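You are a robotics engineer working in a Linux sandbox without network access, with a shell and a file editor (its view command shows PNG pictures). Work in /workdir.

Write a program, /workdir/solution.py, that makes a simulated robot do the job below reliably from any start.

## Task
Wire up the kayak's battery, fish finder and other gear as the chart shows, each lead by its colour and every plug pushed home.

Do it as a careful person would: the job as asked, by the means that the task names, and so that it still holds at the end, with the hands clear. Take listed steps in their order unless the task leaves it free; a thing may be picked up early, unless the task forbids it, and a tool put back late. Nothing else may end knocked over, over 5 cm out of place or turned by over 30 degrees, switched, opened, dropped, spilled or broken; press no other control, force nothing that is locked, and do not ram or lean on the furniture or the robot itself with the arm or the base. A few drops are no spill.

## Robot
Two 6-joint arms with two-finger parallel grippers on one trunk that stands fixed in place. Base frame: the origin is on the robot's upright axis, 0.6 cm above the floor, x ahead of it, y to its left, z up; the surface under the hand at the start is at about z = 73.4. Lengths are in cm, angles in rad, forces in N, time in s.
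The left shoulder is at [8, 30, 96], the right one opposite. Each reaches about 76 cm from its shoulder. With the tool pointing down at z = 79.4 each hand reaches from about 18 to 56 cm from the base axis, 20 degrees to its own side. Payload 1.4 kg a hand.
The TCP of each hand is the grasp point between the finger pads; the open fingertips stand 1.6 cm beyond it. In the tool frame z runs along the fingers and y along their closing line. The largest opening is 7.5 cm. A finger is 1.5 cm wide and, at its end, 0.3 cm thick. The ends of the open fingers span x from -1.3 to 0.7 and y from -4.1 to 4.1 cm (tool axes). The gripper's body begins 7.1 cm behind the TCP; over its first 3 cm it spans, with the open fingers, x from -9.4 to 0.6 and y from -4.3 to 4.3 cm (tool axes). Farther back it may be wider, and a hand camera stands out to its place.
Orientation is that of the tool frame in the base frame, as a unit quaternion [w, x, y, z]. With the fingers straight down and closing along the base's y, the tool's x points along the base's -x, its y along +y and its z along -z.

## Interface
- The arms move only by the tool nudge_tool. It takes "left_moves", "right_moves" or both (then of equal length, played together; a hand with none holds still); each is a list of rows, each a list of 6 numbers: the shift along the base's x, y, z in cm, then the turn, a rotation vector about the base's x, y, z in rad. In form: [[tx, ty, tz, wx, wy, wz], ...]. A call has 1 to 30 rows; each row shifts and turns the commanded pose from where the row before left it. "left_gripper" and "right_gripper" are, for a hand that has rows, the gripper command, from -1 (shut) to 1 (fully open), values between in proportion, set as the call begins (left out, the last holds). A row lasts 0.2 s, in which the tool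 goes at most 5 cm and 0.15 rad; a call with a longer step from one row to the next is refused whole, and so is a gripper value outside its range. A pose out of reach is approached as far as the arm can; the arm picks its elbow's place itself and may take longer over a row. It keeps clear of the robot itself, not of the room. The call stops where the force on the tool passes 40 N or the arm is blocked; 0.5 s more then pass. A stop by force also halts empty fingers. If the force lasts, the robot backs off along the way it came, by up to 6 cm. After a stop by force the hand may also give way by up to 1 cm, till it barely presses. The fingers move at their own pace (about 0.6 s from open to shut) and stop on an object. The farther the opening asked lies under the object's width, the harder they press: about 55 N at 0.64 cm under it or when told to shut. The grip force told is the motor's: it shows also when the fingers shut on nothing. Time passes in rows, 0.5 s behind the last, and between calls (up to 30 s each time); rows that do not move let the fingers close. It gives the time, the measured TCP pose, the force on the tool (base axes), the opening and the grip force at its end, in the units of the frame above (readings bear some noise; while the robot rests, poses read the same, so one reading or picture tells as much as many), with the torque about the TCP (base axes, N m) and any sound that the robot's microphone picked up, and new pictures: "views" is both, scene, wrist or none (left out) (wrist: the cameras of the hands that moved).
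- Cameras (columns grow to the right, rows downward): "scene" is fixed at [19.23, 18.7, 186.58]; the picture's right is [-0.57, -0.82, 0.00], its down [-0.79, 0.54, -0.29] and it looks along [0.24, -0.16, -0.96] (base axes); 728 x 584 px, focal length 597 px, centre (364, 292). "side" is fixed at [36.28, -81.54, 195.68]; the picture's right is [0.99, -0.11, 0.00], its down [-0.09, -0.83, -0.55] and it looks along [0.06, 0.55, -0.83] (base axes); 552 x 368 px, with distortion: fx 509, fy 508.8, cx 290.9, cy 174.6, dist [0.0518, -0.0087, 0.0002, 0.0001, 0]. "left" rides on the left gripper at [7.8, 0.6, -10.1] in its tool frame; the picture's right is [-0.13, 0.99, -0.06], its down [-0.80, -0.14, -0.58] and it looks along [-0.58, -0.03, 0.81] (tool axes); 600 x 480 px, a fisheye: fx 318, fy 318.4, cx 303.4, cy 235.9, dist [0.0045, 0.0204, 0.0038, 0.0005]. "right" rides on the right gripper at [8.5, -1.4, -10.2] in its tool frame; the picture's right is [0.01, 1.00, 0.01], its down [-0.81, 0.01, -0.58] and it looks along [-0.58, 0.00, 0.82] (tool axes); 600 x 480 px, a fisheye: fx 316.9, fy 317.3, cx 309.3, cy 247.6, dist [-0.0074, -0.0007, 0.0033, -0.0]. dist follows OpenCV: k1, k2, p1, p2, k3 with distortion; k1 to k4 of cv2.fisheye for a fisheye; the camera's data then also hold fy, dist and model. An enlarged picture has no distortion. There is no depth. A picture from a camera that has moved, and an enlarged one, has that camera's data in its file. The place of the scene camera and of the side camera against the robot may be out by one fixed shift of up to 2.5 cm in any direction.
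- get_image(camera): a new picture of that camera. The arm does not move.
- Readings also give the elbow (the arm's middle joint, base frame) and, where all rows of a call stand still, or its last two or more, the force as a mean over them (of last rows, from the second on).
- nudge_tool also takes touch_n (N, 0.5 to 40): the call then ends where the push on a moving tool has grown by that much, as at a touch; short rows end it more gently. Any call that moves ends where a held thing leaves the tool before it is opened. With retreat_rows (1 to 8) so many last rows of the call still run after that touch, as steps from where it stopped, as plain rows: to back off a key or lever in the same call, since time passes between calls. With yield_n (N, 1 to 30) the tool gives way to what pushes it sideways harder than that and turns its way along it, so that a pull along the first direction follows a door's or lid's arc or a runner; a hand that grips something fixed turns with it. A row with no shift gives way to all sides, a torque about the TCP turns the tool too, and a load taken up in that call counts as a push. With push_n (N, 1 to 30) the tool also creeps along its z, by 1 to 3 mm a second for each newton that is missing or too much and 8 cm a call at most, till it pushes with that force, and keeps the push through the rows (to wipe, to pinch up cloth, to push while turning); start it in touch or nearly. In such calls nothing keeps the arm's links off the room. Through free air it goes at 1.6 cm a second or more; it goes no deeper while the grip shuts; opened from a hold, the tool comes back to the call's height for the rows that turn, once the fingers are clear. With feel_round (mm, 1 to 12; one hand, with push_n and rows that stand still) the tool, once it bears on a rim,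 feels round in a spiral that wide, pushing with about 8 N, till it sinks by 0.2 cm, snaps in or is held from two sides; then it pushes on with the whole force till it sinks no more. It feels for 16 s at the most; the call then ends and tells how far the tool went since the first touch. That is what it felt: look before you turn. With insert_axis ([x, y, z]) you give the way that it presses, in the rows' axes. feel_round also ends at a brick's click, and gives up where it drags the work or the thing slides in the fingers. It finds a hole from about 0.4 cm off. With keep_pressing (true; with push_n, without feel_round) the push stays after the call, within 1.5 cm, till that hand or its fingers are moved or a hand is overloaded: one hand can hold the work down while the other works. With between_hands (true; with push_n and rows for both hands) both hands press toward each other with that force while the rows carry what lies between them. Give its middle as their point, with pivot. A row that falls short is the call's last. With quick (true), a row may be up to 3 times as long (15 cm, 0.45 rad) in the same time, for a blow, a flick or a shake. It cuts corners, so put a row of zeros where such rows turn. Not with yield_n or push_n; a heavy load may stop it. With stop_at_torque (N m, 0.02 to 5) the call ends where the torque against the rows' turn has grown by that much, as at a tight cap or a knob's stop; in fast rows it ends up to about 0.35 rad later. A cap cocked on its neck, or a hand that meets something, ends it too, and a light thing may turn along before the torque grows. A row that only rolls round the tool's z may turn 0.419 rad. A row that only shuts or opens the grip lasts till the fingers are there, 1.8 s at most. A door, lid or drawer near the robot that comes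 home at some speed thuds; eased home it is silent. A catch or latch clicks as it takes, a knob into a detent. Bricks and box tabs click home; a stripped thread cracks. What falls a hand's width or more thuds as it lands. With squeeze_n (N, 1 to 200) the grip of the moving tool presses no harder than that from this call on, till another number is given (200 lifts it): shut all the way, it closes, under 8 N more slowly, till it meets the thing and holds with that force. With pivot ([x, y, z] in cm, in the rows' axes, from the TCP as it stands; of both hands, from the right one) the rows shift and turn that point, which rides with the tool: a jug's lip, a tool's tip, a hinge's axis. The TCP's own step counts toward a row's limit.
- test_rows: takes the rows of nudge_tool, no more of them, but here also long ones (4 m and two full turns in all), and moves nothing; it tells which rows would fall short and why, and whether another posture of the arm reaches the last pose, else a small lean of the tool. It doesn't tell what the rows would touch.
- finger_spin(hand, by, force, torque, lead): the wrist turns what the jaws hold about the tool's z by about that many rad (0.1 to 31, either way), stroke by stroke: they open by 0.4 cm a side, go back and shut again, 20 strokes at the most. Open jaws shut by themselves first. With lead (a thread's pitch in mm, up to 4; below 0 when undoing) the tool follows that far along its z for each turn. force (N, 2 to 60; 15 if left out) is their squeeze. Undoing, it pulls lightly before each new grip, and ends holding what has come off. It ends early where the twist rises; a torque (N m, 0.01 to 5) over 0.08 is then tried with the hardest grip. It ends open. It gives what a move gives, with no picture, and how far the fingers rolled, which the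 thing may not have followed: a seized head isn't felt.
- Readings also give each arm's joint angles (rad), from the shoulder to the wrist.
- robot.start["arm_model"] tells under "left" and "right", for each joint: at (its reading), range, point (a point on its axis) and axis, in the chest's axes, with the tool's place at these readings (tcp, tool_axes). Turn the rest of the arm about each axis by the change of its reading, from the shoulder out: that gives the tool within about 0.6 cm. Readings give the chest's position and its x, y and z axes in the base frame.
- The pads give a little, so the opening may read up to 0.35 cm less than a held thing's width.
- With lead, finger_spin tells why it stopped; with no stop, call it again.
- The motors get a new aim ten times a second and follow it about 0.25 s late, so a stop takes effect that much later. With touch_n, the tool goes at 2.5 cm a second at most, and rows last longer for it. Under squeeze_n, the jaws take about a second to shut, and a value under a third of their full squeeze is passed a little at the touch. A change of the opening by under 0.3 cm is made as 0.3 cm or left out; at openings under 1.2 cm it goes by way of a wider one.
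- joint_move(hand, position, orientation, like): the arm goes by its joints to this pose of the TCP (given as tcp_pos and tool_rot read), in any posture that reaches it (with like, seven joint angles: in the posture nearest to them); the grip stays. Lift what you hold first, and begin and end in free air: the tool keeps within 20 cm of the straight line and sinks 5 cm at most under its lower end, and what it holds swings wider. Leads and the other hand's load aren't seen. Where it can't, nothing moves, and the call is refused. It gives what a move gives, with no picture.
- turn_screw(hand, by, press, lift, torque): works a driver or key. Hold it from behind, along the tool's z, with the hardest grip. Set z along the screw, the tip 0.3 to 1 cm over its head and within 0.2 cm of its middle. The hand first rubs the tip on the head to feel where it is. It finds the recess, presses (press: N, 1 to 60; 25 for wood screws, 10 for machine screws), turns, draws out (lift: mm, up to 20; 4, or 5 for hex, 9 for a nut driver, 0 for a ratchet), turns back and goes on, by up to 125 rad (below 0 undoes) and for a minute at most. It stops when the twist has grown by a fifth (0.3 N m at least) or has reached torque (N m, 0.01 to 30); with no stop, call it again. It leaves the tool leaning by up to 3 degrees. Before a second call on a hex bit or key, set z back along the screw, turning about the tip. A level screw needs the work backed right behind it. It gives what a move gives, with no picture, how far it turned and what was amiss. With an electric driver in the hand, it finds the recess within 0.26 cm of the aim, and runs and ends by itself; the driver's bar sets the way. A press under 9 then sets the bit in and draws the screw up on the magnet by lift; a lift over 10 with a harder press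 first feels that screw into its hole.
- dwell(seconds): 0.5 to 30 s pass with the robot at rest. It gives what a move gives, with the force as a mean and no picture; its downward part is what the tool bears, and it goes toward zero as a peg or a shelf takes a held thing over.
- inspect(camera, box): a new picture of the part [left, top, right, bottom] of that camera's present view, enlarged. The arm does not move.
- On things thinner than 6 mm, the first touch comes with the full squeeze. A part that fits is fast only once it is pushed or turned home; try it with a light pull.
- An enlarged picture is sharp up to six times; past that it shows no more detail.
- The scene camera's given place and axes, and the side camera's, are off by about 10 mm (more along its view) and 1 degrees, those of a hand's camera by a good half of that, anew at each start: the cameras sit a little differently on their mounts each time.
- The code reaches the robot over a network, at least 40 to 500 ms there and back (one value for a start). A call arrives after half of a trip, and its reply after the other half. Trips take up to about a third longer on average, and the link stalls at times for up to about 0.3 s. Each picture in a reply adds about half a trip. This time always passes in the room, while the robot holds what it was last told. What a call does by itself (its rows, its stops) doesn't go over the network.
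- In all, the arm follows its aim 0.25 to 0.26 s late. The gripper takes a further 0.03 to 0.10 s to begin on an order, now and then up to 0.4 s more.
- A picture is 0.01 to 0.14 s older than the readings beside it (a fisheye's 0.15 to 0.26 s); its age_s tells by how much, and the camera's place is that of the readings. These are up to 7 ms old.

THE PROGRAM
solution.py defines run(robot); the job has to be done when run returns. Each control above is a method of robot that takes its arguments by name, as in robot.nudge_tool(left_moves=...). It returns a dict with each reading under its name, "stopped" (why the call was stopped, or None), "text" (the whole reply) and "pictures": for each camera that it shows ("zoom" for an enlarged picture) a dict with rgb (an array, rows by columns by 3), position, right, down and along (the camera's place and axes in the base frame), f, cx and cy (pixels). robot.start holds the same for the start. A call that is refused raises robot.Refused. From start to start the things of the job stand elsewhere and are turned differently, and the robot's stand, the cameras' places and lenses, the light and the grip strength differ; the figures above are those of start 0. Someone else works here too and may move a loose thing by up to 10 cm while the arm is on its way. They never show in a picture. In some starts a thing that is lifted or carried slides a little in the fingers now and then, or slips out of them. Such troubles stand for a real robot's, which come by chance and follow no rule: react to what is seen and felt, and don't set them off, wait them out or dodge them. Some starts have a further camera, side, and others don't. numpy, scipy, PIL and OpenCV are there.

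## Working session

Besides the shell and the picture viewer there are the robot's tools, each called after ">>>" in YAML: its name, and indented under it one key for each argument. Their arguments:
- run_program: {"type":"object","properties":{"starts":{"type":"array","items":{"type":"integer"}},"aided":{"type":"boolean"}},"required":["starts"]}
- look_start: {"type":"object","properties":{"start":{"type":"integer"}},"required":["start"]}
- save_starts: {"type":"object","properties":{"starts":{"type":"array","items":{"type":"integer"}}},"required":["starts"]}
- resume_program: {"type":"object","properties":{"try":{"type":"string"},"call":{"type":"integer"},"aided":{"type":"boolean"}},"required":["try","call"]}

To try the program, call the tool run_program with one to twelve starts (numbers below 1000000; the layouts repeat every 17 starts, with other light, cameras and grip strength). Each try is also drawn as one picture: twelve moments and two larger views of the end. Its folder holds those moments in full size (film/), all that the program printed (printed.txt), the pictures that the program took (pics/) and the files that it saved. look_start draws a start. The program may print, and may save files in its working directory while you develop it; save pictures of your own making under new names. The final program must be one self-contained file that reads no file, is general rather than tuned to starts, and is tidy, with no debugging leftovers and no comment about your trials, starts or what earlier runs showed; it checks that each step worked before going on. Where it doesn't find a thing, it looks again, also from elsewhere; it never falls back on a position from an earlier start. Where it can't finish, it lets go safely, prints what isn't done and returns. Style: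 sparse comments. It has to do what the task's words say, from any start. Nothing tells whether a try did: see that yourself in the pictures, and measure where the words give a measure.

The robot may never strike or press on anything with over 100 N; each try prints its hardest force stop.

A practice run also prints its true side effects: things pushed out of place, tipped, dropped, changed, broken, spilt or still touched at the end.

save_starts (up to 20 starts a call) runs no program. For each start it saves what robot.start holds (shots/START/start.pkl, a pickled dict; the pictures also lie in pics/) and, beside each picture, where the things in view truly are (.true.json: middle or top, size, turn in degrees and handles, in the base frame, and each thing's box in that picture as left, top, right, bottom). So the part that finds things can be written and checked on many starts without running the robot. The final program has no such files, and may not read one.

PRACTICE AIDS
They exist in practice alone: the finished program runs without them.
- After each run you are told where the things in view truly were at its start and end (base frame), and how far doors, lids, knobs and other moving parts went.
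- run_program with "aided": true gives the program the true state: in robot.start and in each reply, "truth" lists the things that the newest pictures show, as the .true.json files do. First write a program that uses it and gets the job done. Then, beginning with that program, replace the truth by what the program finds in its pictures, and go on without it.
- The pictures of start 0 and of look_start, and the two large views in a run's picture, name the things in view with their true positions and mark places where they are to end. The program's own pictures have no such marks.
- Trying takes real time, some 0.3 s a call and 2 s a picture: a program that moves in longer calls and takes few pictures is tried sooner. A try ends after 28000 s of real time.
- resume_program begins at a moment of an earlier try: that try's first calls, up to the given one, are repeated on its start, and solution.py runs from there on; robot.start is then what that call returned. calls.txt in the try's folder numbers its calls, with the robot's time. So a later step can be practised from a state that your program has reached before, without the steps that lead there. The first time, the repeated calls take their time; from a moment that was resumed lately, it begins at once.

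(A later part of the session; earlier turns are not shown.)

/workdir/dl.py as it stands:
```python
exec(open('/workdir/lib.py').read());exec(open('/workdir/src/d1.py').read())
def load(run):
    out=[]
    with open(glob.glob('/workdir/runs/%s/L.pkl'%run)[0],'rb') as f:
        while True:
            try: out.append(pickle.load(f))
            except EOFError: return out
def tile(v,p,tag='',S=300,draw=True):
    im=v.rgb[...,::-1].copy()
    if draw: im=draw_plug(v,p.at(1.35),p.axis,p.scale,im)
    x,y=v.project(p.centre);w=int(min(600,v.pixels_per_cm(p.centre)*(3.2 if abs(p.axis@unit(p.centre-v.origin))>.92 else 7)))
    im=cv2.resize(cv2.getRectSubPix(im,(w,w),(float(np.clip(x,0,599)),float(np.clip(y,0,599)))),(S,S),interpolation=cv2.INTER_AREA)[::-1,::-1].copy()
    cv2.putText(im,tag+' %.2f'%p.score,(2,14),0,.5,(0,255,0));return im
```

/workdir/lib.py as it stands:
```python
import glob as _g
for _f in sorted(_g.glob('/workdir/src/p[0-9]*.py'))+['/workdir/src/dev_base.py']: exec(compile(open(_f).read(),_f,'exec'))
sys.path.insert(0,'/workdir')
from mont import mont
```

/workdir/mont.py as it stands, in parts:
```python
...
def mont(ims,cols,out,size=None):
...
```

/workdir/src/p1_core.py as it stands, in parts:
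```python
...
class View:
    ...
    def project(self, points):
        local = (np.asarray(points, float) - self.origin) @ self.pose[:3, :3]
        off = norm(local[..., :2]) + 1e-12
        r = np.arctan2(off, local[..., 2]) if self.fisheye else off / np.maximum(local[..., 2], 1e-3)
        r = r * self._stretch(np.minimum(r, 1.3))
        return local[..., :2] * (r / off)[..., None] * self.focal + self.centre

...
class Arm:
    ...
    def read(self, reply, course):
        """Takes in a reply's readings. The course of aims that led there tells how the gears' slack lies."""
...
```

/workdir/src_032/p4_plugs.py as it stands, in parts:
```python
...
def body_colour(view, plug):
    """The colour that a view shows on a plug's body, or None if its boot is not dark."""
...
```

>>> run_program:
  starts: [72,87,78,80,82,84,86,88,89,90,94,100]

```text
start 72: the program ran to its end; ended at 827 s after 470 calls; force stops 0; side effects: none; picture: runs/032_start72/film.png
truly, at the start (base frame, cm): white lead middle [30.6, -4.3, 74.6]; white plug middle [33.0, 25.7, 75.0], turned 28.0 degrees; white plug middle [28.1, -34.4, 75.0], turned 81.0 degrees; blue lead middle [29.0, -19.8, 75.1]; blue plug middle [37.0, -3.2, 75.1], turned -138.0 degrees; blue plug middle [34.1, -38.0, 75.1], turned -50.0 degrees; yellow lead middle [35.2, 17.9, 74.6]; yellow plug middle [32.3, 33.0, 75.1], turned -130.0 degrees; yellow plug middle [33.4, 1.7, 75.0], turned -22.0 degrees; green lead middle [44.4, -19.9, 74.6]; green plug middle [45.0, -3.8, 75.0], turned 20.0 degrees; green plug middle [44.5, -35.8, 75.0], turned -144.0 degrees; red lead middle [42.8, 26.8, 74.6]; red plug middle [34.7, 40.2, 75.0], turned -115.0 degrees; red plug middle [41.3, 11.6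, 75.0], turned -93.0 degrees; kayak battery middle [61.4, 0.0, 83.3], turned -106.0 degrees
truly, at the end (base frame, cm): white lead middle [38.8, -13.6, 76.2]; white plug middle [54.2, 4.7, 78.8], turned -56.0 degrees; white plug middle [45.2, -36.2, 78.9], turned -79.0 degrees; blue lead middle [41.7, -12.3, 77.9]; blue plug middle [52.8, -0.1, 78.8], turned 21.0 degrees; blue plug middle [46.0, -28.2, 78.9], turned -57.0 degrees; yellow lead middle [41.8, 30.8, 77.9]; yellow plug middle [50.8, 34.1, 78.8], turned -38.0 degrees; yellow plug middle [49.9, 23.9, 78.8], turned -90.0 degrees; green lead middle [41.6, -10.5, 77.6]; green plug middle [51.4, -4.7, 78.8], turned 67.0 degrees; green plug middle [46.7, -18.8, 78.7], turned -171.0 degrees; red lead middle [43.9, 14.7, 77.4]; red plug middle [49.4, 18.5, 78.7], turned -70.0 degrees; red plug middle [55.6, 9.4, 78.8], turned -114.0 degrees

start 87: the program ran to its end; ended at 1251 s after 673 calls; force stops 0; side effects: none; picture: runs/032_start87/film.png
truly, at the start (base frame, cm): white lead middle [37.1, 11.4, 74.7]; white plug middle [29.2, 40.4, 75.1], turned -1.0 degrees; white plug middle [45.0, -17.6, 75.1], turned 3.0 degrees; blue lead middle [36.7, -14.0, 74.7]; blue plug middle [32.2, 6.0, 75.1], turned 168.0 degrees; blue plug middle [39.5, -34.4, 75.1], turned 154.0 degrees; yellow lead middle [36.8, 30.5, 74.7]; yellow plug middle [37.9, 46.9, 75.1], turned -18.0 degrees; yellow plug middle [37.7, 14.0, 75.1], turned -148.0 degrees; green lead middle [47.7, -26.2, 74.7]; green plug middle [47.5, -10.2, 75.1], turned -23.0 degrees; green plug middle [48.3, -42.1, 75.1], turned 14.0 degrees; red lead middle [39.7, 22.8, 74.9]; red plug middle [42.5, 37.8, 75.1],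 turned -118.0 degrees; red plug middle [43.4, 7.8, 75.1], turned 27.0 degrees; kayak battery middle [54.9, -1.2, 83.1], turned -81.0 degrees
truly, at the end (base frame, cm): white lead middle [36.0, -20.9, 76.1]; white plug middle [46.6, -0.2, 78.7], turned -20.0 degrees; white plug middle [50.7, -35.1, 78.7], turned 140.0 degrees; blue lead middle [39.5, -16.2, 76.6]; blue plug middle [47.4, -4.7, 78.7], turned 64.0 degrees; blue plug middle [50.3, -27.1, 78.7], turned 170.0 degrees; yellow lead middle [38.3, 29.9, 78.0]; yellow plug middle [47.0, 35.3, 78.8], turned 109.0 degrees; yellow plug middle [47.2, 24.9, 78.9], turned 5.0 degrees; green lead middle [46.6, -13.5, 76.3]; green plug middle [47.3, -0.5, 75.3], turned 12.0 degrees; green plug middle [49.8, -17.6, 78.9], turned 33.0 degrees; red lead middle [38.7, 13.0, 77.5]; red plug middle [47.5, 19.7, 78.7], turned -14.0 degrees; red plug middle [45.9, 4.6, 78.8], turned 99.0 degrees; kayak battery middle [54.9, -1.2, 83.1], turned -81.0 degrees

start 78: the program ran to its end; ended at 964 s after 469 calls; force stops 0; side effects: none; picture: runs/032_start78/film.png
truly, at the start (base frame, cm): white lead middle [41.1, -9.0, 74.2]; white plug middle [48.5, 20.2, 74.7], turned -8.0 degrees; white plug middle [33.6, -38.2, 74.7], turned 169.0 degrees; blue lead middle [41.1, -25.9, 74.4]; blue plug middle [36.1, -6.3, 74.7], turned -131.0 degrees; blue plug middle [44.6, -45.7, 74.7], turned 8.0 degrees; yellow lead middle [35.3, 29.5, 74.2]; yellow plug middle [36.8, 45.8, 74.7], turned -149.0 degrees; yellow plug middle [36.6, 13.1, 74.7], turned -137.0 degrees; green lead middle [46.2, -23.3, 74.2]; green plug middle [44.4, -7.3, 74.7], turned 19.0 degrees; green plug middle [49.0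, -39.2, 74.7], turned 179.0 degrees; red lead middle [36.8, 30.2, 74.5]; red plug middle [41.7, 44.3, 74.7], turned -133.0 degrees; red plug middle [42.4, 15.7, 74.7], turned 54.0 degrees; kayak battery middle [57.2, 3.4, 83.0], turned -76.0 degrees
truly, at the end (base frame, cm): white lead middle [35.8, -16.0, 75.8]; white plug middle [48.5, 3.9, 78.4], turned 53.0 degrees; white plug middle [48.8, -34.4, 78.4], turned 160.0 degrees; blue lead middle [40.8, -14.6, 76.7]; blue plug middle [49.6, -0.9, 78.4], turned 41.0 degrees; blue plug middle [49.3, -26.4, 78.5], turned 59.0 degrees; yellow lead middle [44.3, 32.0, 77.1]; yellow plug middle [53.4, 36.0, 78.5], turned -21.0 degrees; yellow plug middle [52.6, 25.7, 78.4], turned -95.0 degrees; green lead middle [41.9, -11.0, 77.2]; green plug middle [50.8, -5.7, 78.4], turned 94.0 degrees; green plug middle [50.0, -16.9, 78.4], turned 168.0 degrees; red lead middle [41.5, 15.2, 77.3]; red plug middle [52.2, 20.2, 78.5], turned -118.0 degrees; red plug middle [47.3, 8.7, 78.4], turned 169.0 degrees; kayak battery middle [57.2, 3.4, 83.0], turned -76.0 degrees

start 80: the program ran to its end; ended at 1086 s after 503 calls; force stops 0; side effects: none; picture: runs/032_start80/film.png
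truly, at the start (base frame, cm): white lead middle [44.4, 9.9, 73.8]; white plug middle [50.5, 39.3, 74.2], turned 157.0 degrees; white plug middle [36.8, -19.2, 74.2], turned -108.0 degrees; blue lead middle [38.5, -13.4, 73.8]; blue plug middle [39.3, 6.1, 74.2], turned -27.0 degrees; blue plug middle [40.9, -32.5, 74.2], turned -32.0 degrees; yellow lead middle [45.1, 31.9, 73.8]; yellow plug middle [40.1, 47.5, 74.2], turned -6.0 degrees; yellow plug middle [44.2, 16.0, 74.2], turned 171.0 degrees; green lead middle [44.5, -22.8, 73.8]; green plug middle [43.5, -7.1, 74.2], turned -52.0 degrees; green plug middle [49.7, -38.0, 74.2], turned -156.0 degrees; red lead middle [53.2, 30.8, 73.8]; red plug middle [54.8, 47.1, 74.2], turned -28.0 degrees; red plug middle [52.3, 14.3, 74.2], turned -176.0 degrees; kayak battery middle [64.5, 8.1, 82.4], turned -80.0 degrees
truly, at the end (base frame, cm): white lead middle [41.2, -9.8, 75.5]; white plug middle [56.0, 9.0, 77.9], turned -78.0 degrees; white plug middle [52.1, -29.4, 77.9], turned -95.0 degrees; blue lead middle [46.6, -9.7, 76.6]; blue plug middle [56.8, 4.2, 77.9], turned 81.0 degrees; blue plug middle [52.4, -21.4, 77.9], turned 128.0 degrees; yellow lead middle [46.2, 36.1, 76.5]; yellow plug middle [55.3, 41.0, 77.9], turned 3.0 degrees; yellow plug middle [54.8, 30.8, 77.9], turned -97.0 degrees; green lead middle [47.1, -5.5, 75.9]; green plug middle [57.6, -0.5, 77.8], turned -71.0 degrees; green plug middle [52.9, -11.9, 77.9], turned 140.0 degrees; red lead middle [46.4, 19.7, 76.4]; red plug middle [54.6, 25.3, 77.9], turned 66.0 degrees; red plug middle [55.1, 13.9, 77.9], turned -118.0 degrees; kayak battery middle [64.5, 8.1, 82.4], turned -80.0 degrees

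start 82: the program ran to its end; ended at 973 s after 548 calls; force stops 0; side effects: none; picture: runs/032_start82/film.png
truly, at the start (base frame, cm): white lead middle [41.6, -6.7, 75.1]; white plug middle [49.0, 22.4, 75.4], turned -105.0 degrees; white plug middle [35.5, -36.1, 75.4], turned -102.0 degrees; blue lead middle [37.0, -23.0, 75.2]; blue plug middle [35.4, -2.5, 75.3], turned -3.0 degrees; blue plug middle [38.2, -43.4, 75.3], turned -176.0 degrees; yellow lead middle [40.4, 31.5, 75.0]; yellow plug middle [42.2, 48.0, 75.3], turned -53.0 degrees; yellow plug middle [37.2, 15.3, 75.3], turned -166.0 degrees; green lead middle [47.2, -29.4, 75.0]; green plug middle [46.1, -13.5, 75.3], turned -76.0 degrees; green plug middle [47.6, -45.5, 75.3], turned 87.0 degrees; red lead middle [47.0, 22.0, 75.0]; red plug middle [44.8, 38.4, 75.3], turned -103.0 degrees; red plug middle [46.6, 5.5, 75.3], turned -34.0 degrees; kayak battery middle [58.4, 3.2, 83.4], turned -74.0 degrees
truly, at the end (base frame, cm): white lead middle [38.9, -19.3, 76.6]; white plug middle [50.1, 3.2, 79.0], turned -71.0 degrees; white plug middle [51.5, -35.9, 79.0], turned -91.0 degrees; blue lead middle [42.9, -14.8, 77.1]; blue plug middle [51.4, -1.4, 79.0], turned -72.0 degrees; blue plug middle [51.5, -27.9, 79.0], turned -90.0 degrees; yellow lead middle [41.3, 29.5, 78.2]; yellow plug middle [50.1, 34.6, 79.0], turned 127.0 degrees; yellow plug middle [50.1, 24.2, 79.1], turned -55.0 degrees; green lead middle [43.7, -12.2, 77.8]; green plug middle [52.6, -5.9, 79.0], turned 10.0 degrees; green plug middle [51.4, -18.5, 79.0], turned -114.0 degrees; red lead middle [41.0, 13.1, 77.9]; red plug middle [50.2, 18.9, 79.1], turned -94.0 degrees; red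 plug middle [48.7, 7.7, 79.0], turned 135.0 degrees; kayak battery middle [58.4, 3.2, 83.4], turned -74.0 degrees

start 84: the program ran to its end; ended at 1444 s after 730 calls; force stops 0; side effects: none; picture: runs/032_start84/film.png
truly, at the start (base frame, cm): white lead middle [29.4, -14.7, 74.1]; white plug middle [32.5, 15.0, 74.4], turned 141.0 degrees; white plug middle [22.8, -43.5, 74.4], turned -21.0 degrees; blue lead middle [30.5, -18.8, 74.0]; blue plug middle [31.4, 1.9, 74.4], turned 174.0 degrees; blue plug middle [29.8, -39.4, 74.4], turned 113.0 degrees; yellow lead middle [41.9, 10.5, 74.3]; yellow plug middle [40.3, 26.8, 74.4], turned 12.0 degrees; yellow plug middle [38.4, -5.4, 74.4], turned 159.0 degrees; green lead middle [33.1, -31.6, 74.0]; green plug middle [34.5, -16.0, 74.4], turned -4.0 degrees; green plug middle [35.5, -47.4, 74.4], turned -168.0 degrees; red lead middle [45.1, 18.5, 74.2]; red plug middle [49.3, 34.6, 74.4], turned -20.0 degrees; red plug middle [40.7, 2.5, 74.5], turned -106.0 degrees; kayak battery middle [50.3, -7.4, 82.8], turned -94.0 degrees
truly, at the end (base frame, cm): white lead middle [29.1, -23.3, 75.5]; white plug middle [42.2, -4.3, 78.2], turned 44.0 degrees; white plug middle [41.2, -43.1, 78.2], turned -110.0 degrees; blue lead middle [33.2, -20.9, 76.0]; blue plug middle [41.7, -9.3, 78.1], turned -7.0 degrees; blue plug middle [42.0, -35.1, 78.2], turned -169.0 degrees; yellow lead middle [39.4, 22.9, 76.8]; yellow plug middle [48.7, 26.9, 78.2], turned 81.0 degrees; yellow plug middle [47.5, 16.8, 78.3], turned 6.0 degrees; green lead middle [33.8, -18.8, 77.0]; green plug middle [41.3, -14.1, 78.2], turned -68.0 degrees; green plug middle [43.1, -25.7, 78.2], turned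 155.0 degrees; red lead middle [36.4, 7.9, 76.7]; red plug middle [47.0, 11.3, 78.2], turned -3.0 degrees; red plug middle [42.5, 0.6, 78.2], turned -114.0 degrees; kayak battery middle [50.3, -7.4, 82.8], turned -94.0 degrees

start 86: the program ran to its end; ended at 1118 s after 518 calls; force stops 0; side effects: none; picture: runs/032_start86/film.png
truly, at the start (base frame, cm): white lead middle [46.5, -6.8, 74.1]; white plug middle [47.5, 22.4, 74.6], turned -19.0 degrees; white plug middle [46.5, -35.9, 74.6], turned -4.0 degrees; blue lead middle [37.5, -20.6, 74.2]; blue plug middle [39.1, 0.0, 74.6], turned 108.0 degrees; blue plug middle [36.2, -41.2, 74.6], turned -58.0 degrees; yellow lead middle [54.7, 32.5, 74.2]; yellow plug middle [59.8, 48.3, 74.6], turned -56.0 degrees; yellow plug middle [49.6, 16.6, 74.6], turned -178.0 degrees; green lead middle [38.6, -24.4, 74.4]; green plug middle [41.0, -8.7, 74.6], turned -157.0 degrees; green plug middle [40.3, -40.4, 74.6], turned 16.0 degrees; red lead middle [45.4, 23.5, 74.2]; red plug middle [52.3, 38.1, 74.6], turned -141.0 degrees; red plug middle [40.8, 7.7, 74.6], turned 8.0 degrees; kayak battery middle [60.5, 3.0, 83.0], turned -111.0 degrees
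truly, at the end (base frame, cm): white lead middle [40.7, -10.7, 75.6]; white plug middle [53.5, 8.3, 78.4], turned -9.0 degrees; white plug middle [49.5, -33.3, 78.3], turned 153.0 degrees; blue lead middle [43.6, -9.8, 77.0]; blue plug middle [51.7, 3.6, 78.4], turned -30.0 degrees; blue plug middle [50.2, -25.3, 78.4], turned 109.0 degrees; yellow lead middle [46.4, 32.8, 77.3]; yellow plug middle [55.7, 36.9, 78.4], turned -100.0 degrees; yellow plug middle [54.8, 26.8, 78.4], turned -96.0 degrees; green lead middle [42.9, -6.7, 77.8]; green plug middle [50.0, -1.0, 78.4], turned 32.0 degrees; green plug middle [51.1, -15.9, 78.5], turned 46.0 degrees; red lead middle [46.1, 19.0, 77.3]; red plug middle [54.3, 21.1, 78.5], turned -101.0 degrees; red plug middle [55.3, 12.9, 78.5], turned -105.0 degrees; kayak battery middle [60.5, 3.0, 83.0], turned -111.0 degrees

start 88: the program ran to its end; ended at 774 s after 438 calls; force stops 0; side effects: none; picture: runs/032_start88/film.png
truly, at the start (base frame, cm): white lead middle [38.4, -14.8, 74.5]; white plug middle [41.6, 15.0, 74.9], turned 18.0 degrees; white plug middle [35.5, -44.4, 74.9], turned -176.0 degrees; blue lead middle [40.6, -31.2, 74.5]; blue plug middle [40.5, -10.7, 74.9], turned -7.0 degrees; blue plug middle [41.7, -51.7, 74.9], turned 170.0 degrees; yellow lead middle [35.2, 14.2, 74.5]; yellow plug middle [39.1, 29.9, 74.9], turned -126.0 degrees; yellow plug middle [34.5, -2.1, 74.9], turned -83.0 degrees; green lead middle [48.8, -31.5, 74.5]; green plug middle [43.7, -16.6, 74.9], turned -123.0 degrees; green plug middle [49.9, -47.1, 74.9], turned 74.0 degrees; red lead middle [44.7, 26.5, 74.5]; red plug middle [52.0, 39.7, 74.9], turned -56.0 degrees; red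 plug middle [47.1, 11.4, 74.9], turned -129.0 degrees; kayak battery middle [60.6, -8.2, 82.8], turned -88.0 degrees
truly, at the end (base frame, cm): white lead middle [40.0, -25.5, 75.9]; white plug middle [52.7, -6.1, 78.4], turned -17.0 degrees; white plug middle [52.5, -44.2, 78.5], turned -90.0 degrees; blue lead middle [43.9, -23.7, 76.6]; blue plug middle [52.8, -10.8, 78.4], turned -6.0 degrees; blue plug middle [52.4, -36.1, 78.5], turned 131.0 degrees; yellow lead middle [42.3, 21.5, 77.1]; yellow plug middle [51.0, 26.3, 78.5], turned -111.0 degrees; yellow plug middle [50.9, 15.9, 78.4], turned 166.0 degrees; green lead middle [44.4, -20.4, 77.4]; green plug middle [53.0, -15.3, 78.5], turned -60.0 degrees; green plug middle [52.3, -26.7, 78.5], turned 92.0 degrees; red lead middle [43.3, 4.8, 77.2]; red plug middle [51.0, 10.7, 78.5], turned 7.0 degrees; red plug middle [52.6, -1.4, 78.4], turned 134.0 degrees; kayak battery middle [60.6, -8.2, 82.8], turned -88.0 degrees

start 89: the program ran to its end; ended at 952 s after 494 calls; force stops 0; side effects: none; picture: runs/032_start89/film.png
truly, at the start (base frame, cm): white lead middle [30.6, -4.3, 74.6]; white plug middle [33.0, 25.7, 75.0], turned 28.0 degrees; white plug middle [28.1, -34.4, 75.0], turned 81.0 degrees; blue lead middle [29.0, -19.8, 75.1]; blue plug middle [37.0, -3.2, 75.1], turned -138.0 degrees; blue plug middle [34.1, -38.0, 75.1], turned -50.0 degrees; yellow lead middle [35.2, 17.9, 74.6]; yellow plug middle [32.3, 33.0, 75.1], turned -130.0 degrees; yellow plug middle [33.4, 1.7, 75.0], turned -22.0 degrees; green lead middle [44.4, -19.9, 74.6]; green plug middle [45.0, -3.8, 75.0], turned 20.0 degrees; green plug middle [44.5, -35.8, 75.0], turned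 -144.0 degrees; red lead middle [42.8, 26.8, 74.6]; red plug middle [34.7, 40.2, 75.0], turned -115.0 degrees; red plug middle [41.3, 11.6, 75.0], turned -93.0 degrees; kayak battery middle [61.4, 0.0, 83.3], turned -106.0 degrees
truly, at the end (base frame, cm): white lead middle [38.8, -13.6, 76.1]; white plug middle [54.2, 4.7, 78.8], turned 27.0 degrees; white plug middle [45.3, -36.2, 78.8], turned 117.0 degrees; blue lead middle [41.9, -12.5, 77.9]; blue plug middle [52.8, 0.0, 78.8], turned -94.0 degrees; blue plug middle [46.0, -28.2, 78.9], turned -93.0 degrees; yellow lead middle [42.0, 30.8, 77.5]; yellow plug middle [50.9, 34.1, 78.8], turned 97.0 degrees; yellow plug middle [50.0, 23.9, 78.8], turned 174.0 degrees; green lead middle [41.6, -9.5, 77.3]; green plug middle [51.4, -4.7, 78.7], turned -18.0 degrees; green plug middle [46.6, -18.8, 78.7], turned -153.0 degrees; red lead middle [44.0, 14.6, 77.6]; red plug middle [49.5, 18.4, 78.7], turned -89.0 degrees; red plug middle [55.6, 9.5, 78.8], turned -108.0 degrees

start 90: the program ran to its end; ended at 1346 s after 587 calls; force stops 0; side effects: none; picture: runs/032_start90/film.png
truly, at the start (base frame, cm): white lead middle [43.6, 7.7, 75.2]; white plug middle [40.5, 36.1, 75.4], turned 13.0 degrees; white plug middle [30.7, -13.6, 74.4], turned 163.0 degrees; blue lead middle [32.5, -12.4, 74.3]; blue plug middle [33.6, 6.8, 75.5], turned -23.0 degrees; blue plug middle [39.3, -31.2, 75.4], turned -149.0 degrees; yellow lead middle [31.7, 32.0, 75.0]; yellow plug middle [31.7, 47.2, 75.4], turned -21.0 degrees; yellow plug middle [40.5, 19.4, 75.4], turned -115.0 degrees; green lead middle [51.3, -16.2, 75.0]; green plug middle [45.9, -1.0, 75.4], turned 142.0 degrees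; green plug middle [55.8, -31.6, 75.4], turned 173.0 degrees; red lead middle [47.8, 37.9, 75.0]; red plug middle [48.6, 54.5, 75.4], turned -132.0 degrees; red plug middle [48.6, 21.3, 75.4], turned -142.0 degrees; kayak battery middle [59.8, 14.5, 83.6], turned -90.0 degrees
truly, at the end (base frame, cm): white lead middle [43.0, -4.8, 76.2]; white plug middle [51.6, 16.9, 79.1], turned 90.0 degrees; white plug middle [56.4, -23.9, 79.1], turned 94.0 degrees; blue lead middle [45.5, -2.6, 78.1]; blue plug middle [51.7, 12.1, 79.1], turned -88.0 degrees; blue plug middle [55.6, -15.9, 79.1], turned -86.0 degrees; yellow lead middle [41.6, 41.0, 78.3]; yellow plug middle [50.1, 46.3, 79.1], turned -84.0 degrees; yellow plug middle [50.8, 36.0, 79.1], turned -85.0 degrees; green lead middle [45.2, 0.0, 77.6]; green plug middle [51.6, 7.3, 79.1], turned 80.0 degrees; green plug middle [54.9, -6.5, 79.1], turned 93.0 degrees; red lead middle [42.7, 26.4, 78.4]; red plug middle [51.3, 30.6, 79.1], turned 78.0 degrees; red plug middle [51.7, 21.8, 79.1], turned -94.0 degrees; kayak battery middle [59.8, 14.5, 83.6], turned -90.0 degrees

start 94: the program ran to its end; ended at 1285 s after 613 calls; force stops 0; side effects: none; picture: runs/032_start94/film.png
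truly, at the start (base frame, cm): white lead middle [28.5, 12.4, 74.0]; white plug middle [27.4, 42.6, 74.4], turned 6.0 degrees; white plug middle [29.6, -17.7, 74.4], turned 13.0 degrees; blue lead middle [32.2, -17.2, 74.0]; blue plug middle [36.2, 3.0, 74.4], turned -10.0 degrees; blue plug middle [27.3, -37.3, 74.4], turned 157.0 degrees; yellow lead middle [34.7, 19.3, 74.4]; yellow plug middle [30.4, 35.0, 74.5], turned -164.0 degrees; yellow plug middle [41.0, 6.5, 74.5], turned 5.0 degrees; green lead middle [40.5, -32.1, 74.0]; green plug middle [35.0, -18.0, 74.4], turned -171.0 degrees; green plug middle [52.3, -42.4, 74.5], turned 144.0 degrees; red lead middle [40.8, 29.3, 74.0]; red plug middle [36.5, 45.2, 74.4], turned -165.0 degrees; red plug middle [45.0, 13.2, 74.4], turned 23.0 degrees; kayak battery middle [53.5, 4.3, 82.8], turned -93.0 degrees
truly, at the end (base frame, cm): white lead middle [32.4, -12.9, 75.5]; white plug middle [45.3, 7.1, 78.2], turned -5.0 degrees; white plug middle [43.2, -34.0, 78.2], turned 168.0 degrees; blue lead middle [36.2, -11.6, 76.4]; blue plug middle [45.0, 2.1, 78.2], turned 32.0 degrees; blue plug middle [43.6, -26.0, 78.2], turned 97.0 degrees; yellow lead middle [38.9, 29.7, 76.6]; yellow plug middle [46.7, 36.4, 78.2], turned 86.0 degrees; yellow plug middle [46.2, 26.2, 78.2], turned 166.0 degrees; green lead middle [36.2, -8.9, 77.4]; green plug middle [44.8, -2.7, 78.2], turned -23.0 degrees; green plug middle [44.1, -16.4, 78.3], turned -93.0 degrees; red lead middle [37.0, 16.4, 77.1]; red plug middle [45.8, 20.6, 78.2], turned -25.0 degrees; red plug middle [45.4, 12.0, 78.2], turned 100.0 degrees; kayak battery middle [53.5, 4.3, 82.8], turned -93.0 degrees

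start 100: the program ran to its end; ended at 1514 s after 786 calls; force stops 0; side effects: none; picture: runs/032_start100/film.png
truly, at the start (base frame, cm): white lead middle [27.9, 4.4, 74.4]; white plug middle [25.5, 33.9, 74.6], turned 4.0 degrees; white plug middle [24.1, -24.6, 74.6], turned 161.0 degrees; blue lead middle [33.1, -28.8, 74.2]; blue plug middle [35.2, -8.3, 74.5], turned -4.0 degrees; blue plug middle [31.1, -49.2, 74.5], turned 124.0 degrees; yellow lead middle [39.8, 27.7, 74.2]; yellow plug middle [35.5, 41.9, 74.5], turned -119.0 degrees; yellow plug middle [34.4, 13.0, 74.5], turned -119.0 degrees; green lead middle [34.1, -16.5, 74.4]; green plug middle [33.2, -1.6, 74.5], turned 87.0 degrees; green plug middle [29.4, -31.7, 74.6], turned -109.0 degrees; red lead middle [27.0, 15.6, 74.5]; red plug middle [27.1, 31.8, 74.6], turned -71.0 degrees; red plug middle [26.4, -0.6, 74.6], turned -169.0 degrees; kayak battery middle [55.6, 0.8, 82.4], turned -64.0 degrees
truly, at the end (base frame, cm): white lead middle [42.5, -19.1, 77.3]; white plug middle [47.5, -0.5, 78.1], turned 98.0 degrees; white plug middle [44.9, -39.4, 78.0], turned 88.0 degrees; blue lead middle [39.2, -18.2, 75.8]; blue plug middle [49.6, -4.7, 78.0], turned 4.0 degrees; blue plug middle [45.3, -31.4, 78.0], turned 179.0 degrees; yellow lead middle [38.3, 26.5, 76.9]; yellow plug middle [47.3, 31.0, 78.1], turned 55.0 degrees; yellow plug middle [46.6, 20.7, 78.1], turned 81.0 degrees; green lead middle [41.3, -16.2, 77.0]; green plug middle [51.7, -9.0, 78.1], turned -64.0 degrees; green plug middle [45.7, -21.9, 78.1], turned 94.0 degrees; red lead middle [38.0, 7.5, 77.1]; red plug middle [46.5, 15.4, 78.1], turned 93.0 degrees; red plug middle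 [45.5, 3.6, 78.1], turned 114.0 degrees; kayak battery middle [55.6, 0.8, 82.4], turned -64.0 degrees
```

```bash
cd /workdir; python3 lg.py '032_start87' | cut -c1-200 | head -70; for s in 72 78 80 82 84 86 88 89 90 94 100; do grep -h "All ten\|Not done" runs/032_start$s/printed.txt; done
```

```text
== 032_start87
27 SH g(47,-11)y88 by rl35r-20 >(39,-11) t23 ! the green lead is not where it was seen.
34 SH g(46,-43)y-85 by rl15r0 >(44,-42) t-9
51 R g(44,-42)y-91 l48 r12 sol.SOL h0.03 r49 MISS 22N d0.41 g0.44 x3
86 PRESS HOME 22N d0.09 g0.09
100 ! the green lead cannot be moved.
124 R b(38,-35)y-85 l48 liv.PUM h0.01 r48 HOME 19N d0.49 g0.43
152 R b(33,3)y90 r8 l45 bat.PUM h-0.03 r45 HOME 16N d0.98 g0.80
182 ! the green lead cannot be moved.
186 SH w(43,-16)y-79 by rl15r0rev ~(43,-13)>(40,-30) t-13
203 R w(40,-33)y-91 r-12 l48 ste.LIG h-0.05 r47 HOME 16N d0.58 g0.51
230 R w(35,16)y94 r5 l45 bat.LIG h-0.07 r45 HOME 19N d0.91 g0.72
260 L r(44,6)y-58 l48 r12 bat.FIN h-0.01 r48 MISS 22N d0.79 g0.60
292 PRESS HOME 28N d0.25 g0.25
308 SH r(38,27)y76 by ll15r0 ~(38,21)>(40,22) t-10 ! the red lead cannot be taken there.
314 SH r(38,27)y73 by ll15r0 ~(34,17)>(35,22) t-11
330 SH r(38,29)y80 by ll15r0 ~(38,23)>(41,24) t-10 ! the red lead cannot be taken there.
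335 SH r(38,29)y81 by ll15r0 ~(38,23)>(40,24) t-10 ! the red lead cannot be taken there.
340 L r(38,29)y81 l48 fis.POW h-0.07 r47 MISS 22N d0.53 g0.31
369 PRESS MISS 31N d0.15 g0.15
386 PRESS HOME 28N d0.23 g0.23
402 ! the green lead cannot be moved.
405 L y(39,46)y81 l45 tra.SON h0.07 r45 MISS 21N d0.38 g0.28
435 PRESS HOME 28N d0.12 g0.12
451 SH y(37,10)y-75 by ll15r0 ~(36,18)>(33,16) t-2
468 L y(32,10)y-93 l45 fis.SON h0.03 r45 HOME 19N d0.76 g0.70
499 ! the green lead cannot be moved.
508 ! no loose lead is seen.
511 ! the green lead cannot be moved.
577 ! no loose lead is seen.
580 ! the green lead cannot be moved.
619 ! no loose lead is seen.
622 ! the green lead cannot be moved.
625 ! no loose lead is seen.
628 ! the green lead cannot be moved.
670 ! the green lead cannot be moved. Not done: the green plug is not in battery SOLAR. DONE 9 cpu 375.585213216 real 1593.8617131710052
All ten plugs are home.
All ten plugs are home.
All ten plugs are home.
All ten plugs are home.
All ten plugs are home.
All ten plugs are home.
All ten plugs are home.
All ten plugs are home.
All ten plugs are home.
All ten plugs are home.
All ten plugs are home.
```

```bash
cd /workdir && cat lk.py | head -30; python3 lk.py 032_start87:27,51,100,499; grep -n "ends" runs/032_start87/printed.txt | grep "(g\[" | head -6
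```

```text
exec(open('dl.py').read())
def top(views,board,S=7):
    c=board.at_height(board.middle*[1,0,1]-[11,0,0],0.5)
    g=level_grid(c,(19,62),1/S)[::-1,::-1].copy()
    d=[norm(g-v.origin)+999*~v.shows(g) for v in views]
    im=np.choose(np.argmin(d,0)[...,None],[v.sample(g) for v in views])[...,::-1].copy()
    return im,lambda p:np.int32((g[0,0]-p)[...,1::-1]*S)
def looks(items,out,cols=2):
    ims=[]
    for run,calls in items:
      for r in load(run):
        if r[0]=='look' and (not calls or any(0<r[1]-c<=4 for c in calls)):
            im,px=top(r[2],r[3]);cv2.putText(im,'%s %d'%(run,r[1]),(5,20),0,.6,(0,255,0),2);ims.append(im)
            for y in range(-50,51,10): cv2.putText(im,str(y),(int(px(np.array([0,y,0]))[0])-6,im.shape[0]-3),0,.35,(255,255,0))
            for x in range(20,61,10): cv2.putText(im,str(x),(0,int(px(np.array([x,0,0]))[1])+4),0,.35,(255,255,0))
    mont(ims,cols,out)
if __name__=='__main__': looks([(a.split(':')[0],[int(x) for x in a.split(':')[1].split(',') if x]) for a in sys.argv[1:]],'tmp/lk.png')
7:   ends (g[ 46.6 -43.   75. ] y-82 r-2 s0.69 n43 g[ 46.7 -11.2  75. ] y88 r1 s0.55 n43)
16:   ends (g[ 46.5 -43.1  75. ] y-85 r-1 s0.74 n43 g[ 46.6 -10.8  75. ] y106 r0 s0.00 n39)
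25:   ends (g[ 43.6 -41.9  75. ] y-91 r-1 s0.80 n43 g[ 47.2 -10.4  75. ] y118 r0 s0.69 n43)
37:   ends (g[47.2 -1.7 75. ] y106 r1 s0.67 n25)
45:   ends (g[47.3 -1.8 75. ] y138 r-1 s0.69 n25)
53:   ends (g[47.2 -1.7 75. ] y100 r-3 s0.59 n25)
```

View /workdir/tmp/lk.png

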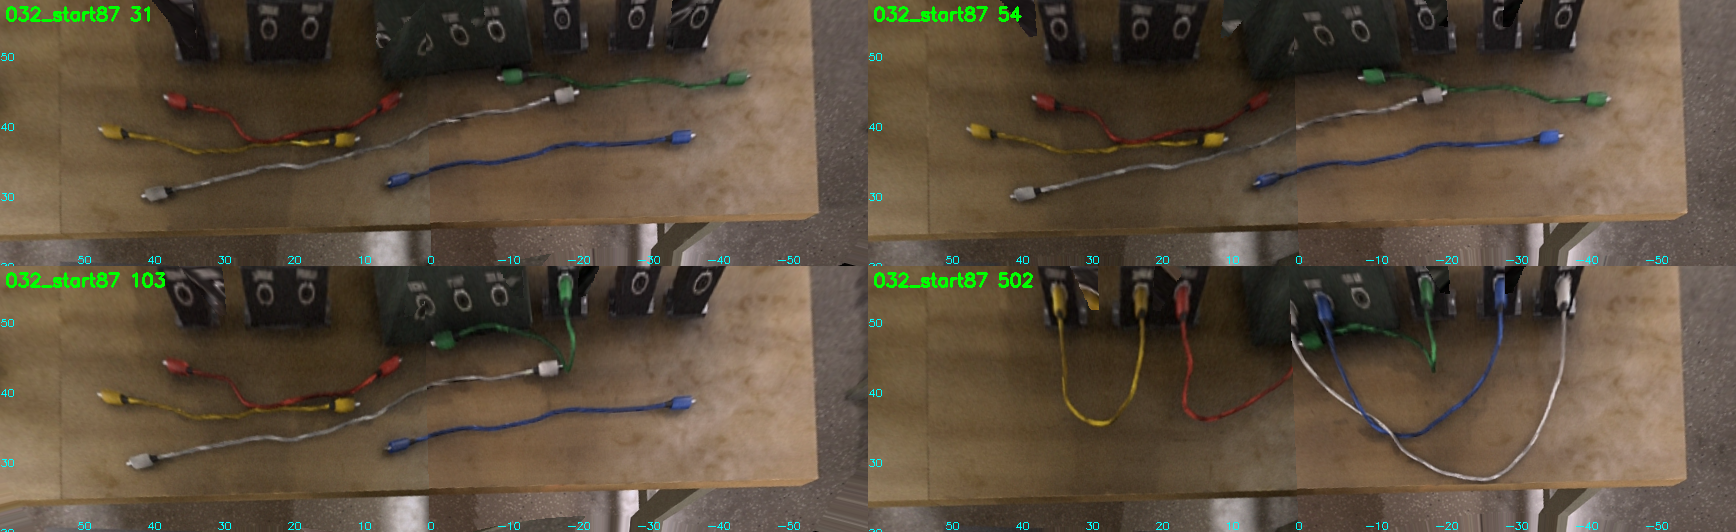

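```bash
cd /workdir && cat > tmp/g.py <<'EOF'
exec(open('dl.py').read())
L=load('032_start87');ims=[]
for r in L:
    if r[0]=='fit' and r[1]<36:
        ims.append(tile(r[2][-1],r[-1],str(body_colour(r[2][-1],r[-1])),S=400))
    if r[0]=='look' and r[1]==103:
        for v in r[2]:
            c=v.project([45,-11,76]);ims.append(cv2.resize(cv2.getRectSubPix((v.rgb[...,::-1]*1.).clip(0,127).astype(np.uint8)*2,(220,220),tuple(c)),(400,400))[::-1,::-1].copy())
mont(ims,4,'tmp/lk.png')
EOF
python3 tmp/g.py; cat dec.py; python3 lg.py '032_start7*' '032_start8[024689]' '032_start9*' '032_start100' -b | grep -v "MISS 2[12]N d[-0-9.]* g[0-9.]*\( x.\)\?$" | cut -c1-190
```

```text
# replay decisions offline on saved look-outs: dec.py run:call,call
exec(open('lk.py').read().split('if __name__')[0])
BG=dict(red=(0,0,255),white=(255,255,255),blue=(255,120,0),green=(0,255,0),yellow=(0,255,255))
def decide(run,calls,fresh=True):
  for r in load(run):
    c=[c for c in calls if 0<r[1]-c<=5]
    if r[0]!='look' or not c: continue
    D=pickle.load(open('runs/%s/S%d.pkl'%(run,c[-1]),'rb'));job=Job.__new__(Job);job.__dict__.update(D['job'])
    job.rig=types.SimpleNamespace(arms=D['arms']);job.planner.arms=D['arms']
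    for a in D['arms']: a.limits[0,2]=LEAST_ELBOW
    if fresh: job.setbacks=[]
    t=time.time();sc=Scene(job.board,r[2]);im,px=top(r[2],job.board)
    P=lambda p:tuple(int(x) for x in px(p))
    for col in CHART:
        if job.open_ports(col):
            for e in sc.loose_ends(col,lambda p:0):
                for p in e.cable[::2]: cv2.circle(im,P(p),1,(0,0,0),-1)
                cv2.circle(im,P(e.plug.centre),13,BG[col],2 if e.plug.score else 1)
    try:
        end,port,g=job.choose(sc);txt='%s %s %s'%(end.colour,port,fmt(g))
        cv2.circle(im,P(end.plug.centre),18,(255,0,255),1)
        if not g:
            sb=lambda p:job.tried('hold',p)
            g,piece,m=job.planner.haul(end,sc.clutter,sb) if len(job.open_ports(end.colour))==1 and job.board.beyond(end.plug.centre)>4.5 else job.planner.shift(end,port,sc.clutter,sb)
            txt+=' SH %s z%.0f'%(fmt(g),max(job.board.height(x.centre) for x in m));q=m[-1];cv2.arrowedLine(im,P(piece.centre),P(q.centre),(255,0,255),2);cv2.line(im,P(q.at(-2)),P(q.at(2)),(255,255,0),2)
    except Trouble as e: txt=str(e)
    cv2.putText(im,'%s:%d %s %.0fs'%(run[-2:],c[-1],txt,time.time()-t),(5,16),0,.5,(0,255,0),1);yield im
if __name__=='__main__':
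    mont([im for a in sys.argv[1:] if a[0]!='-' for im in decide(a.split(':')[0],[int(x) for x in a.split(':')[1].split(',')],'-k' not in sys.argv)],2,'tmp/lk.png')
== 032_start72
132 R b(32,-29)y-91 ! the blue plug cannot be taken as it lies.
184 PRESS MISS 31N d0.16 g0.16
467 All ten plugs are home. DONE 10 cpu 96.440258129 real 935.0672965049744
== 032_start78
56 SH g(43,-32)y-68 by rl15r0 ~(42,-28)>(38,-30) t-11 ! the green lead cannot be taken there.
371 L y(36,13)y-76 ! the yellow plug cannot be taken as it lies.
406 L y(35,14)y-94 ! the yellow plug cannot be taken as it lies.
412 SH y(35,14)y-93 by ll15r0 >(36,6) t10 ! the yellow lead cannot be taken there.
466 All ten plugs are home. DONE 10 cpu 107.448986842 real 1029.6644694805145
== 032_start80
88 R g(44,3)y35 l48 bat.SOL h-0.11 r48 HOME 22N d1.45 g0.73 x2  # 125 force [([-8.9, -6. , 4.7])]
427 L y(41,16)y-90 ! the yellow plug cannot be taken as it lies.
500 All ten plugs are home. DONE 10 cpu 117.269428908 real 1186.1977443695068
== 032_start82
79 PRESS MISS 29N d0.09 g0.09
313 SH r(47,6)y-94 by rl15r-20rev >(43,9) t8 ! the fingers do not hold the red lead as they should.
384 SH r(42,32)y67 by ll15r0 ~(41,28)>(36,28) t14 ! the red lead cannot be taken there.
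436 PRESS MISS 30N d0.10 g0.10
545 All ten plugs are home. DONE 10 cpu 114.364297927 real 1134.4575943946838
== 032_start84
56 SH g(32,-6)y49 by rl15r0 ~(26,-16)>(27,-11) t-13  # 67 force [([-1.8, -2.4, 9.5])]  # 68 force [([-3. , -0.5, 10.9])]
248 SH b(33,-1)y76 by rl15r0 ~(31,-9)>(32,-4) t-4  # 262 force [([-3.6, -1.2, 9.5])]
299 R w(22,-44)y-116 r6 l45 ! there is no clear way.
363 R w(22,-52)y-127 l48 ! there is no clear way.
380 R w(22,-53)y-125 l45 ! there is no clear way.
458 L r(49,34)y75 ! the red plug cannot be taken as it lies.
463 SH r(40,2)y-113 by rl15r-20rev >(35,2) t7 ! the fingers do not hold the red lead as they should.
477 SH r(40,2)y-116 by rl15r-20rev >(36,2) t7 ! the fingers do not hold the red lead as they should.
492 L r(49,35)y74 ! the red plug cannot be taken as it lies.
727 All ten plugs are home. DONE 10 cpu 185.908638159 real 1571.1350877285004
== 032_start86
58 SH g(36,-22)y-72 by ll15r0 ~(37,-8)>(42,-6) t2 ! the green lead cannot be taken there.
65 SH g(37,-22)y-72 by ll15r0 ~(37,-11)>(41,-9) t8 ! the green lead cannot be taken there.
72 L g(37,-22)y-80 ! the fingers do not get down beside the green lead.
305 PRESS MISS 29N d0.14 g0.14
322 PRESS MISS 29N d0.03 g0.03
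339 PRESS MISS 29N d-0.09 g-0.09
461 L y(48,13)y-60 r5 ! the yellow plug cannot be taken as it lies.
515 All ten plugs are home. DONE 10 cpu 115.532245939 real 1137.6917488574982
== 032_start88
131 SH b(39,-5)y72 by rl15r0 ~(36,-22)>(40,-25) t-3  # 143 force [([-1.9, -0.1, 9.7])]
148 SH b(40,-9)y69 by rl15r0 ~(38,-12)>(44,-2) t-15 ! the blue lead cannot be taken there.
435 All ten plugs are home. DONE 10 cpu 90.859030224 real 882.684956073761
== 032_start89
319 PRESS MISS 30N d0.06 g0.06
491 All ten plugs are home. DONE 10 cpu 98.438272875 real 1028.0401377677917
== 032_start90
63 SH g(44,-1)y110 by rl15r0 >(42,1) t-16 ! the green lead cannot be taken there.
264 L r(48,21)y-89 r7 ! the red plug cannot be taken as it lies.
350 SH r(35,56)y96 by ll15r0rev ~(40,46)>(41,43) t3 ! the red lead is not where it was seen.
355 SH r(35,56)y94 by ll15r0rev ~(42,44)>(44,41) t5 ! the red lead is not where it was seen.
360 SH r(35,56)y95 by ll35r0rev ~(44,42)>(46,39) t5 ! the red lead is not where it was seen.
365 SH r(35,56)y98 by ll0r0 ~(46,40)>(44,42) t-2 ! the red lead is not where it was seen.
584 All ten plugs are home. DONE 10 cpu 160.421352701 real 1433.4099617004395
== 032_start94
75 PRESS MISS 31N d0.29 g0.29
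92 PRESS MISS 31N d0.24 g0.24
484 SH y(35,16)y-55 by ll15r0 ~(32,22)>(29,20) t-21 ! the yellow lead cannot be taken there.
524 SH y(33,16)y-99 by ll15r0 ~(33,20)>(30,19) t-6  # 536 force [([-1.4, 1.7, 12.5])]  # 537 force [([-2.8, 1.8, 10.9])]
542 L y(33,17)y-94 ! the yellow lead is not where it was seen.
547 SH y(33,17)y-93 by ll15r0rev ~(31,28)>(31,31) t-9  # 558 force [([-2.8, -0.6, 11.6])]  # 559 force [([-2.3, 1.2, 14.3])]
610 All ten plugs are home. DONE 10 cpu 119.26778981 real 1368.2730612754822
== 032_start100
237 R w(32,28)y69 r-5 ! the white plug cannot be taken as it lies.
244 SH w(39,-30)y-58 by rl15r0 >(36,-35) t-8  # 255 force [([-0.7, -0.6, 9. ])]  # 256 force [([-0.4, 0.8, 9.6])] ! the fingers do not get down beside the white lead.  # 257 force [([-0.5, -
356 SH r(23,-17)y-109? by rl15r0rev ~(26,-9)>(34,-24) t28  # 368 force [([-1.2, -2. , 14.3])]  # 369 force [([-3. , -2.2, 15.4])]
464 PRESS MISS 31N d0.39 g0.39
503 SH r(28,-7)y-96 by ll15r0 ~(29,-1)>(32,-18) t29  # 517 force [([-1.9, 0.4, 9.6])]
783 All ten plugs are home. DONE 10 cpu 195.12608321 real 1875.5865757465363
```

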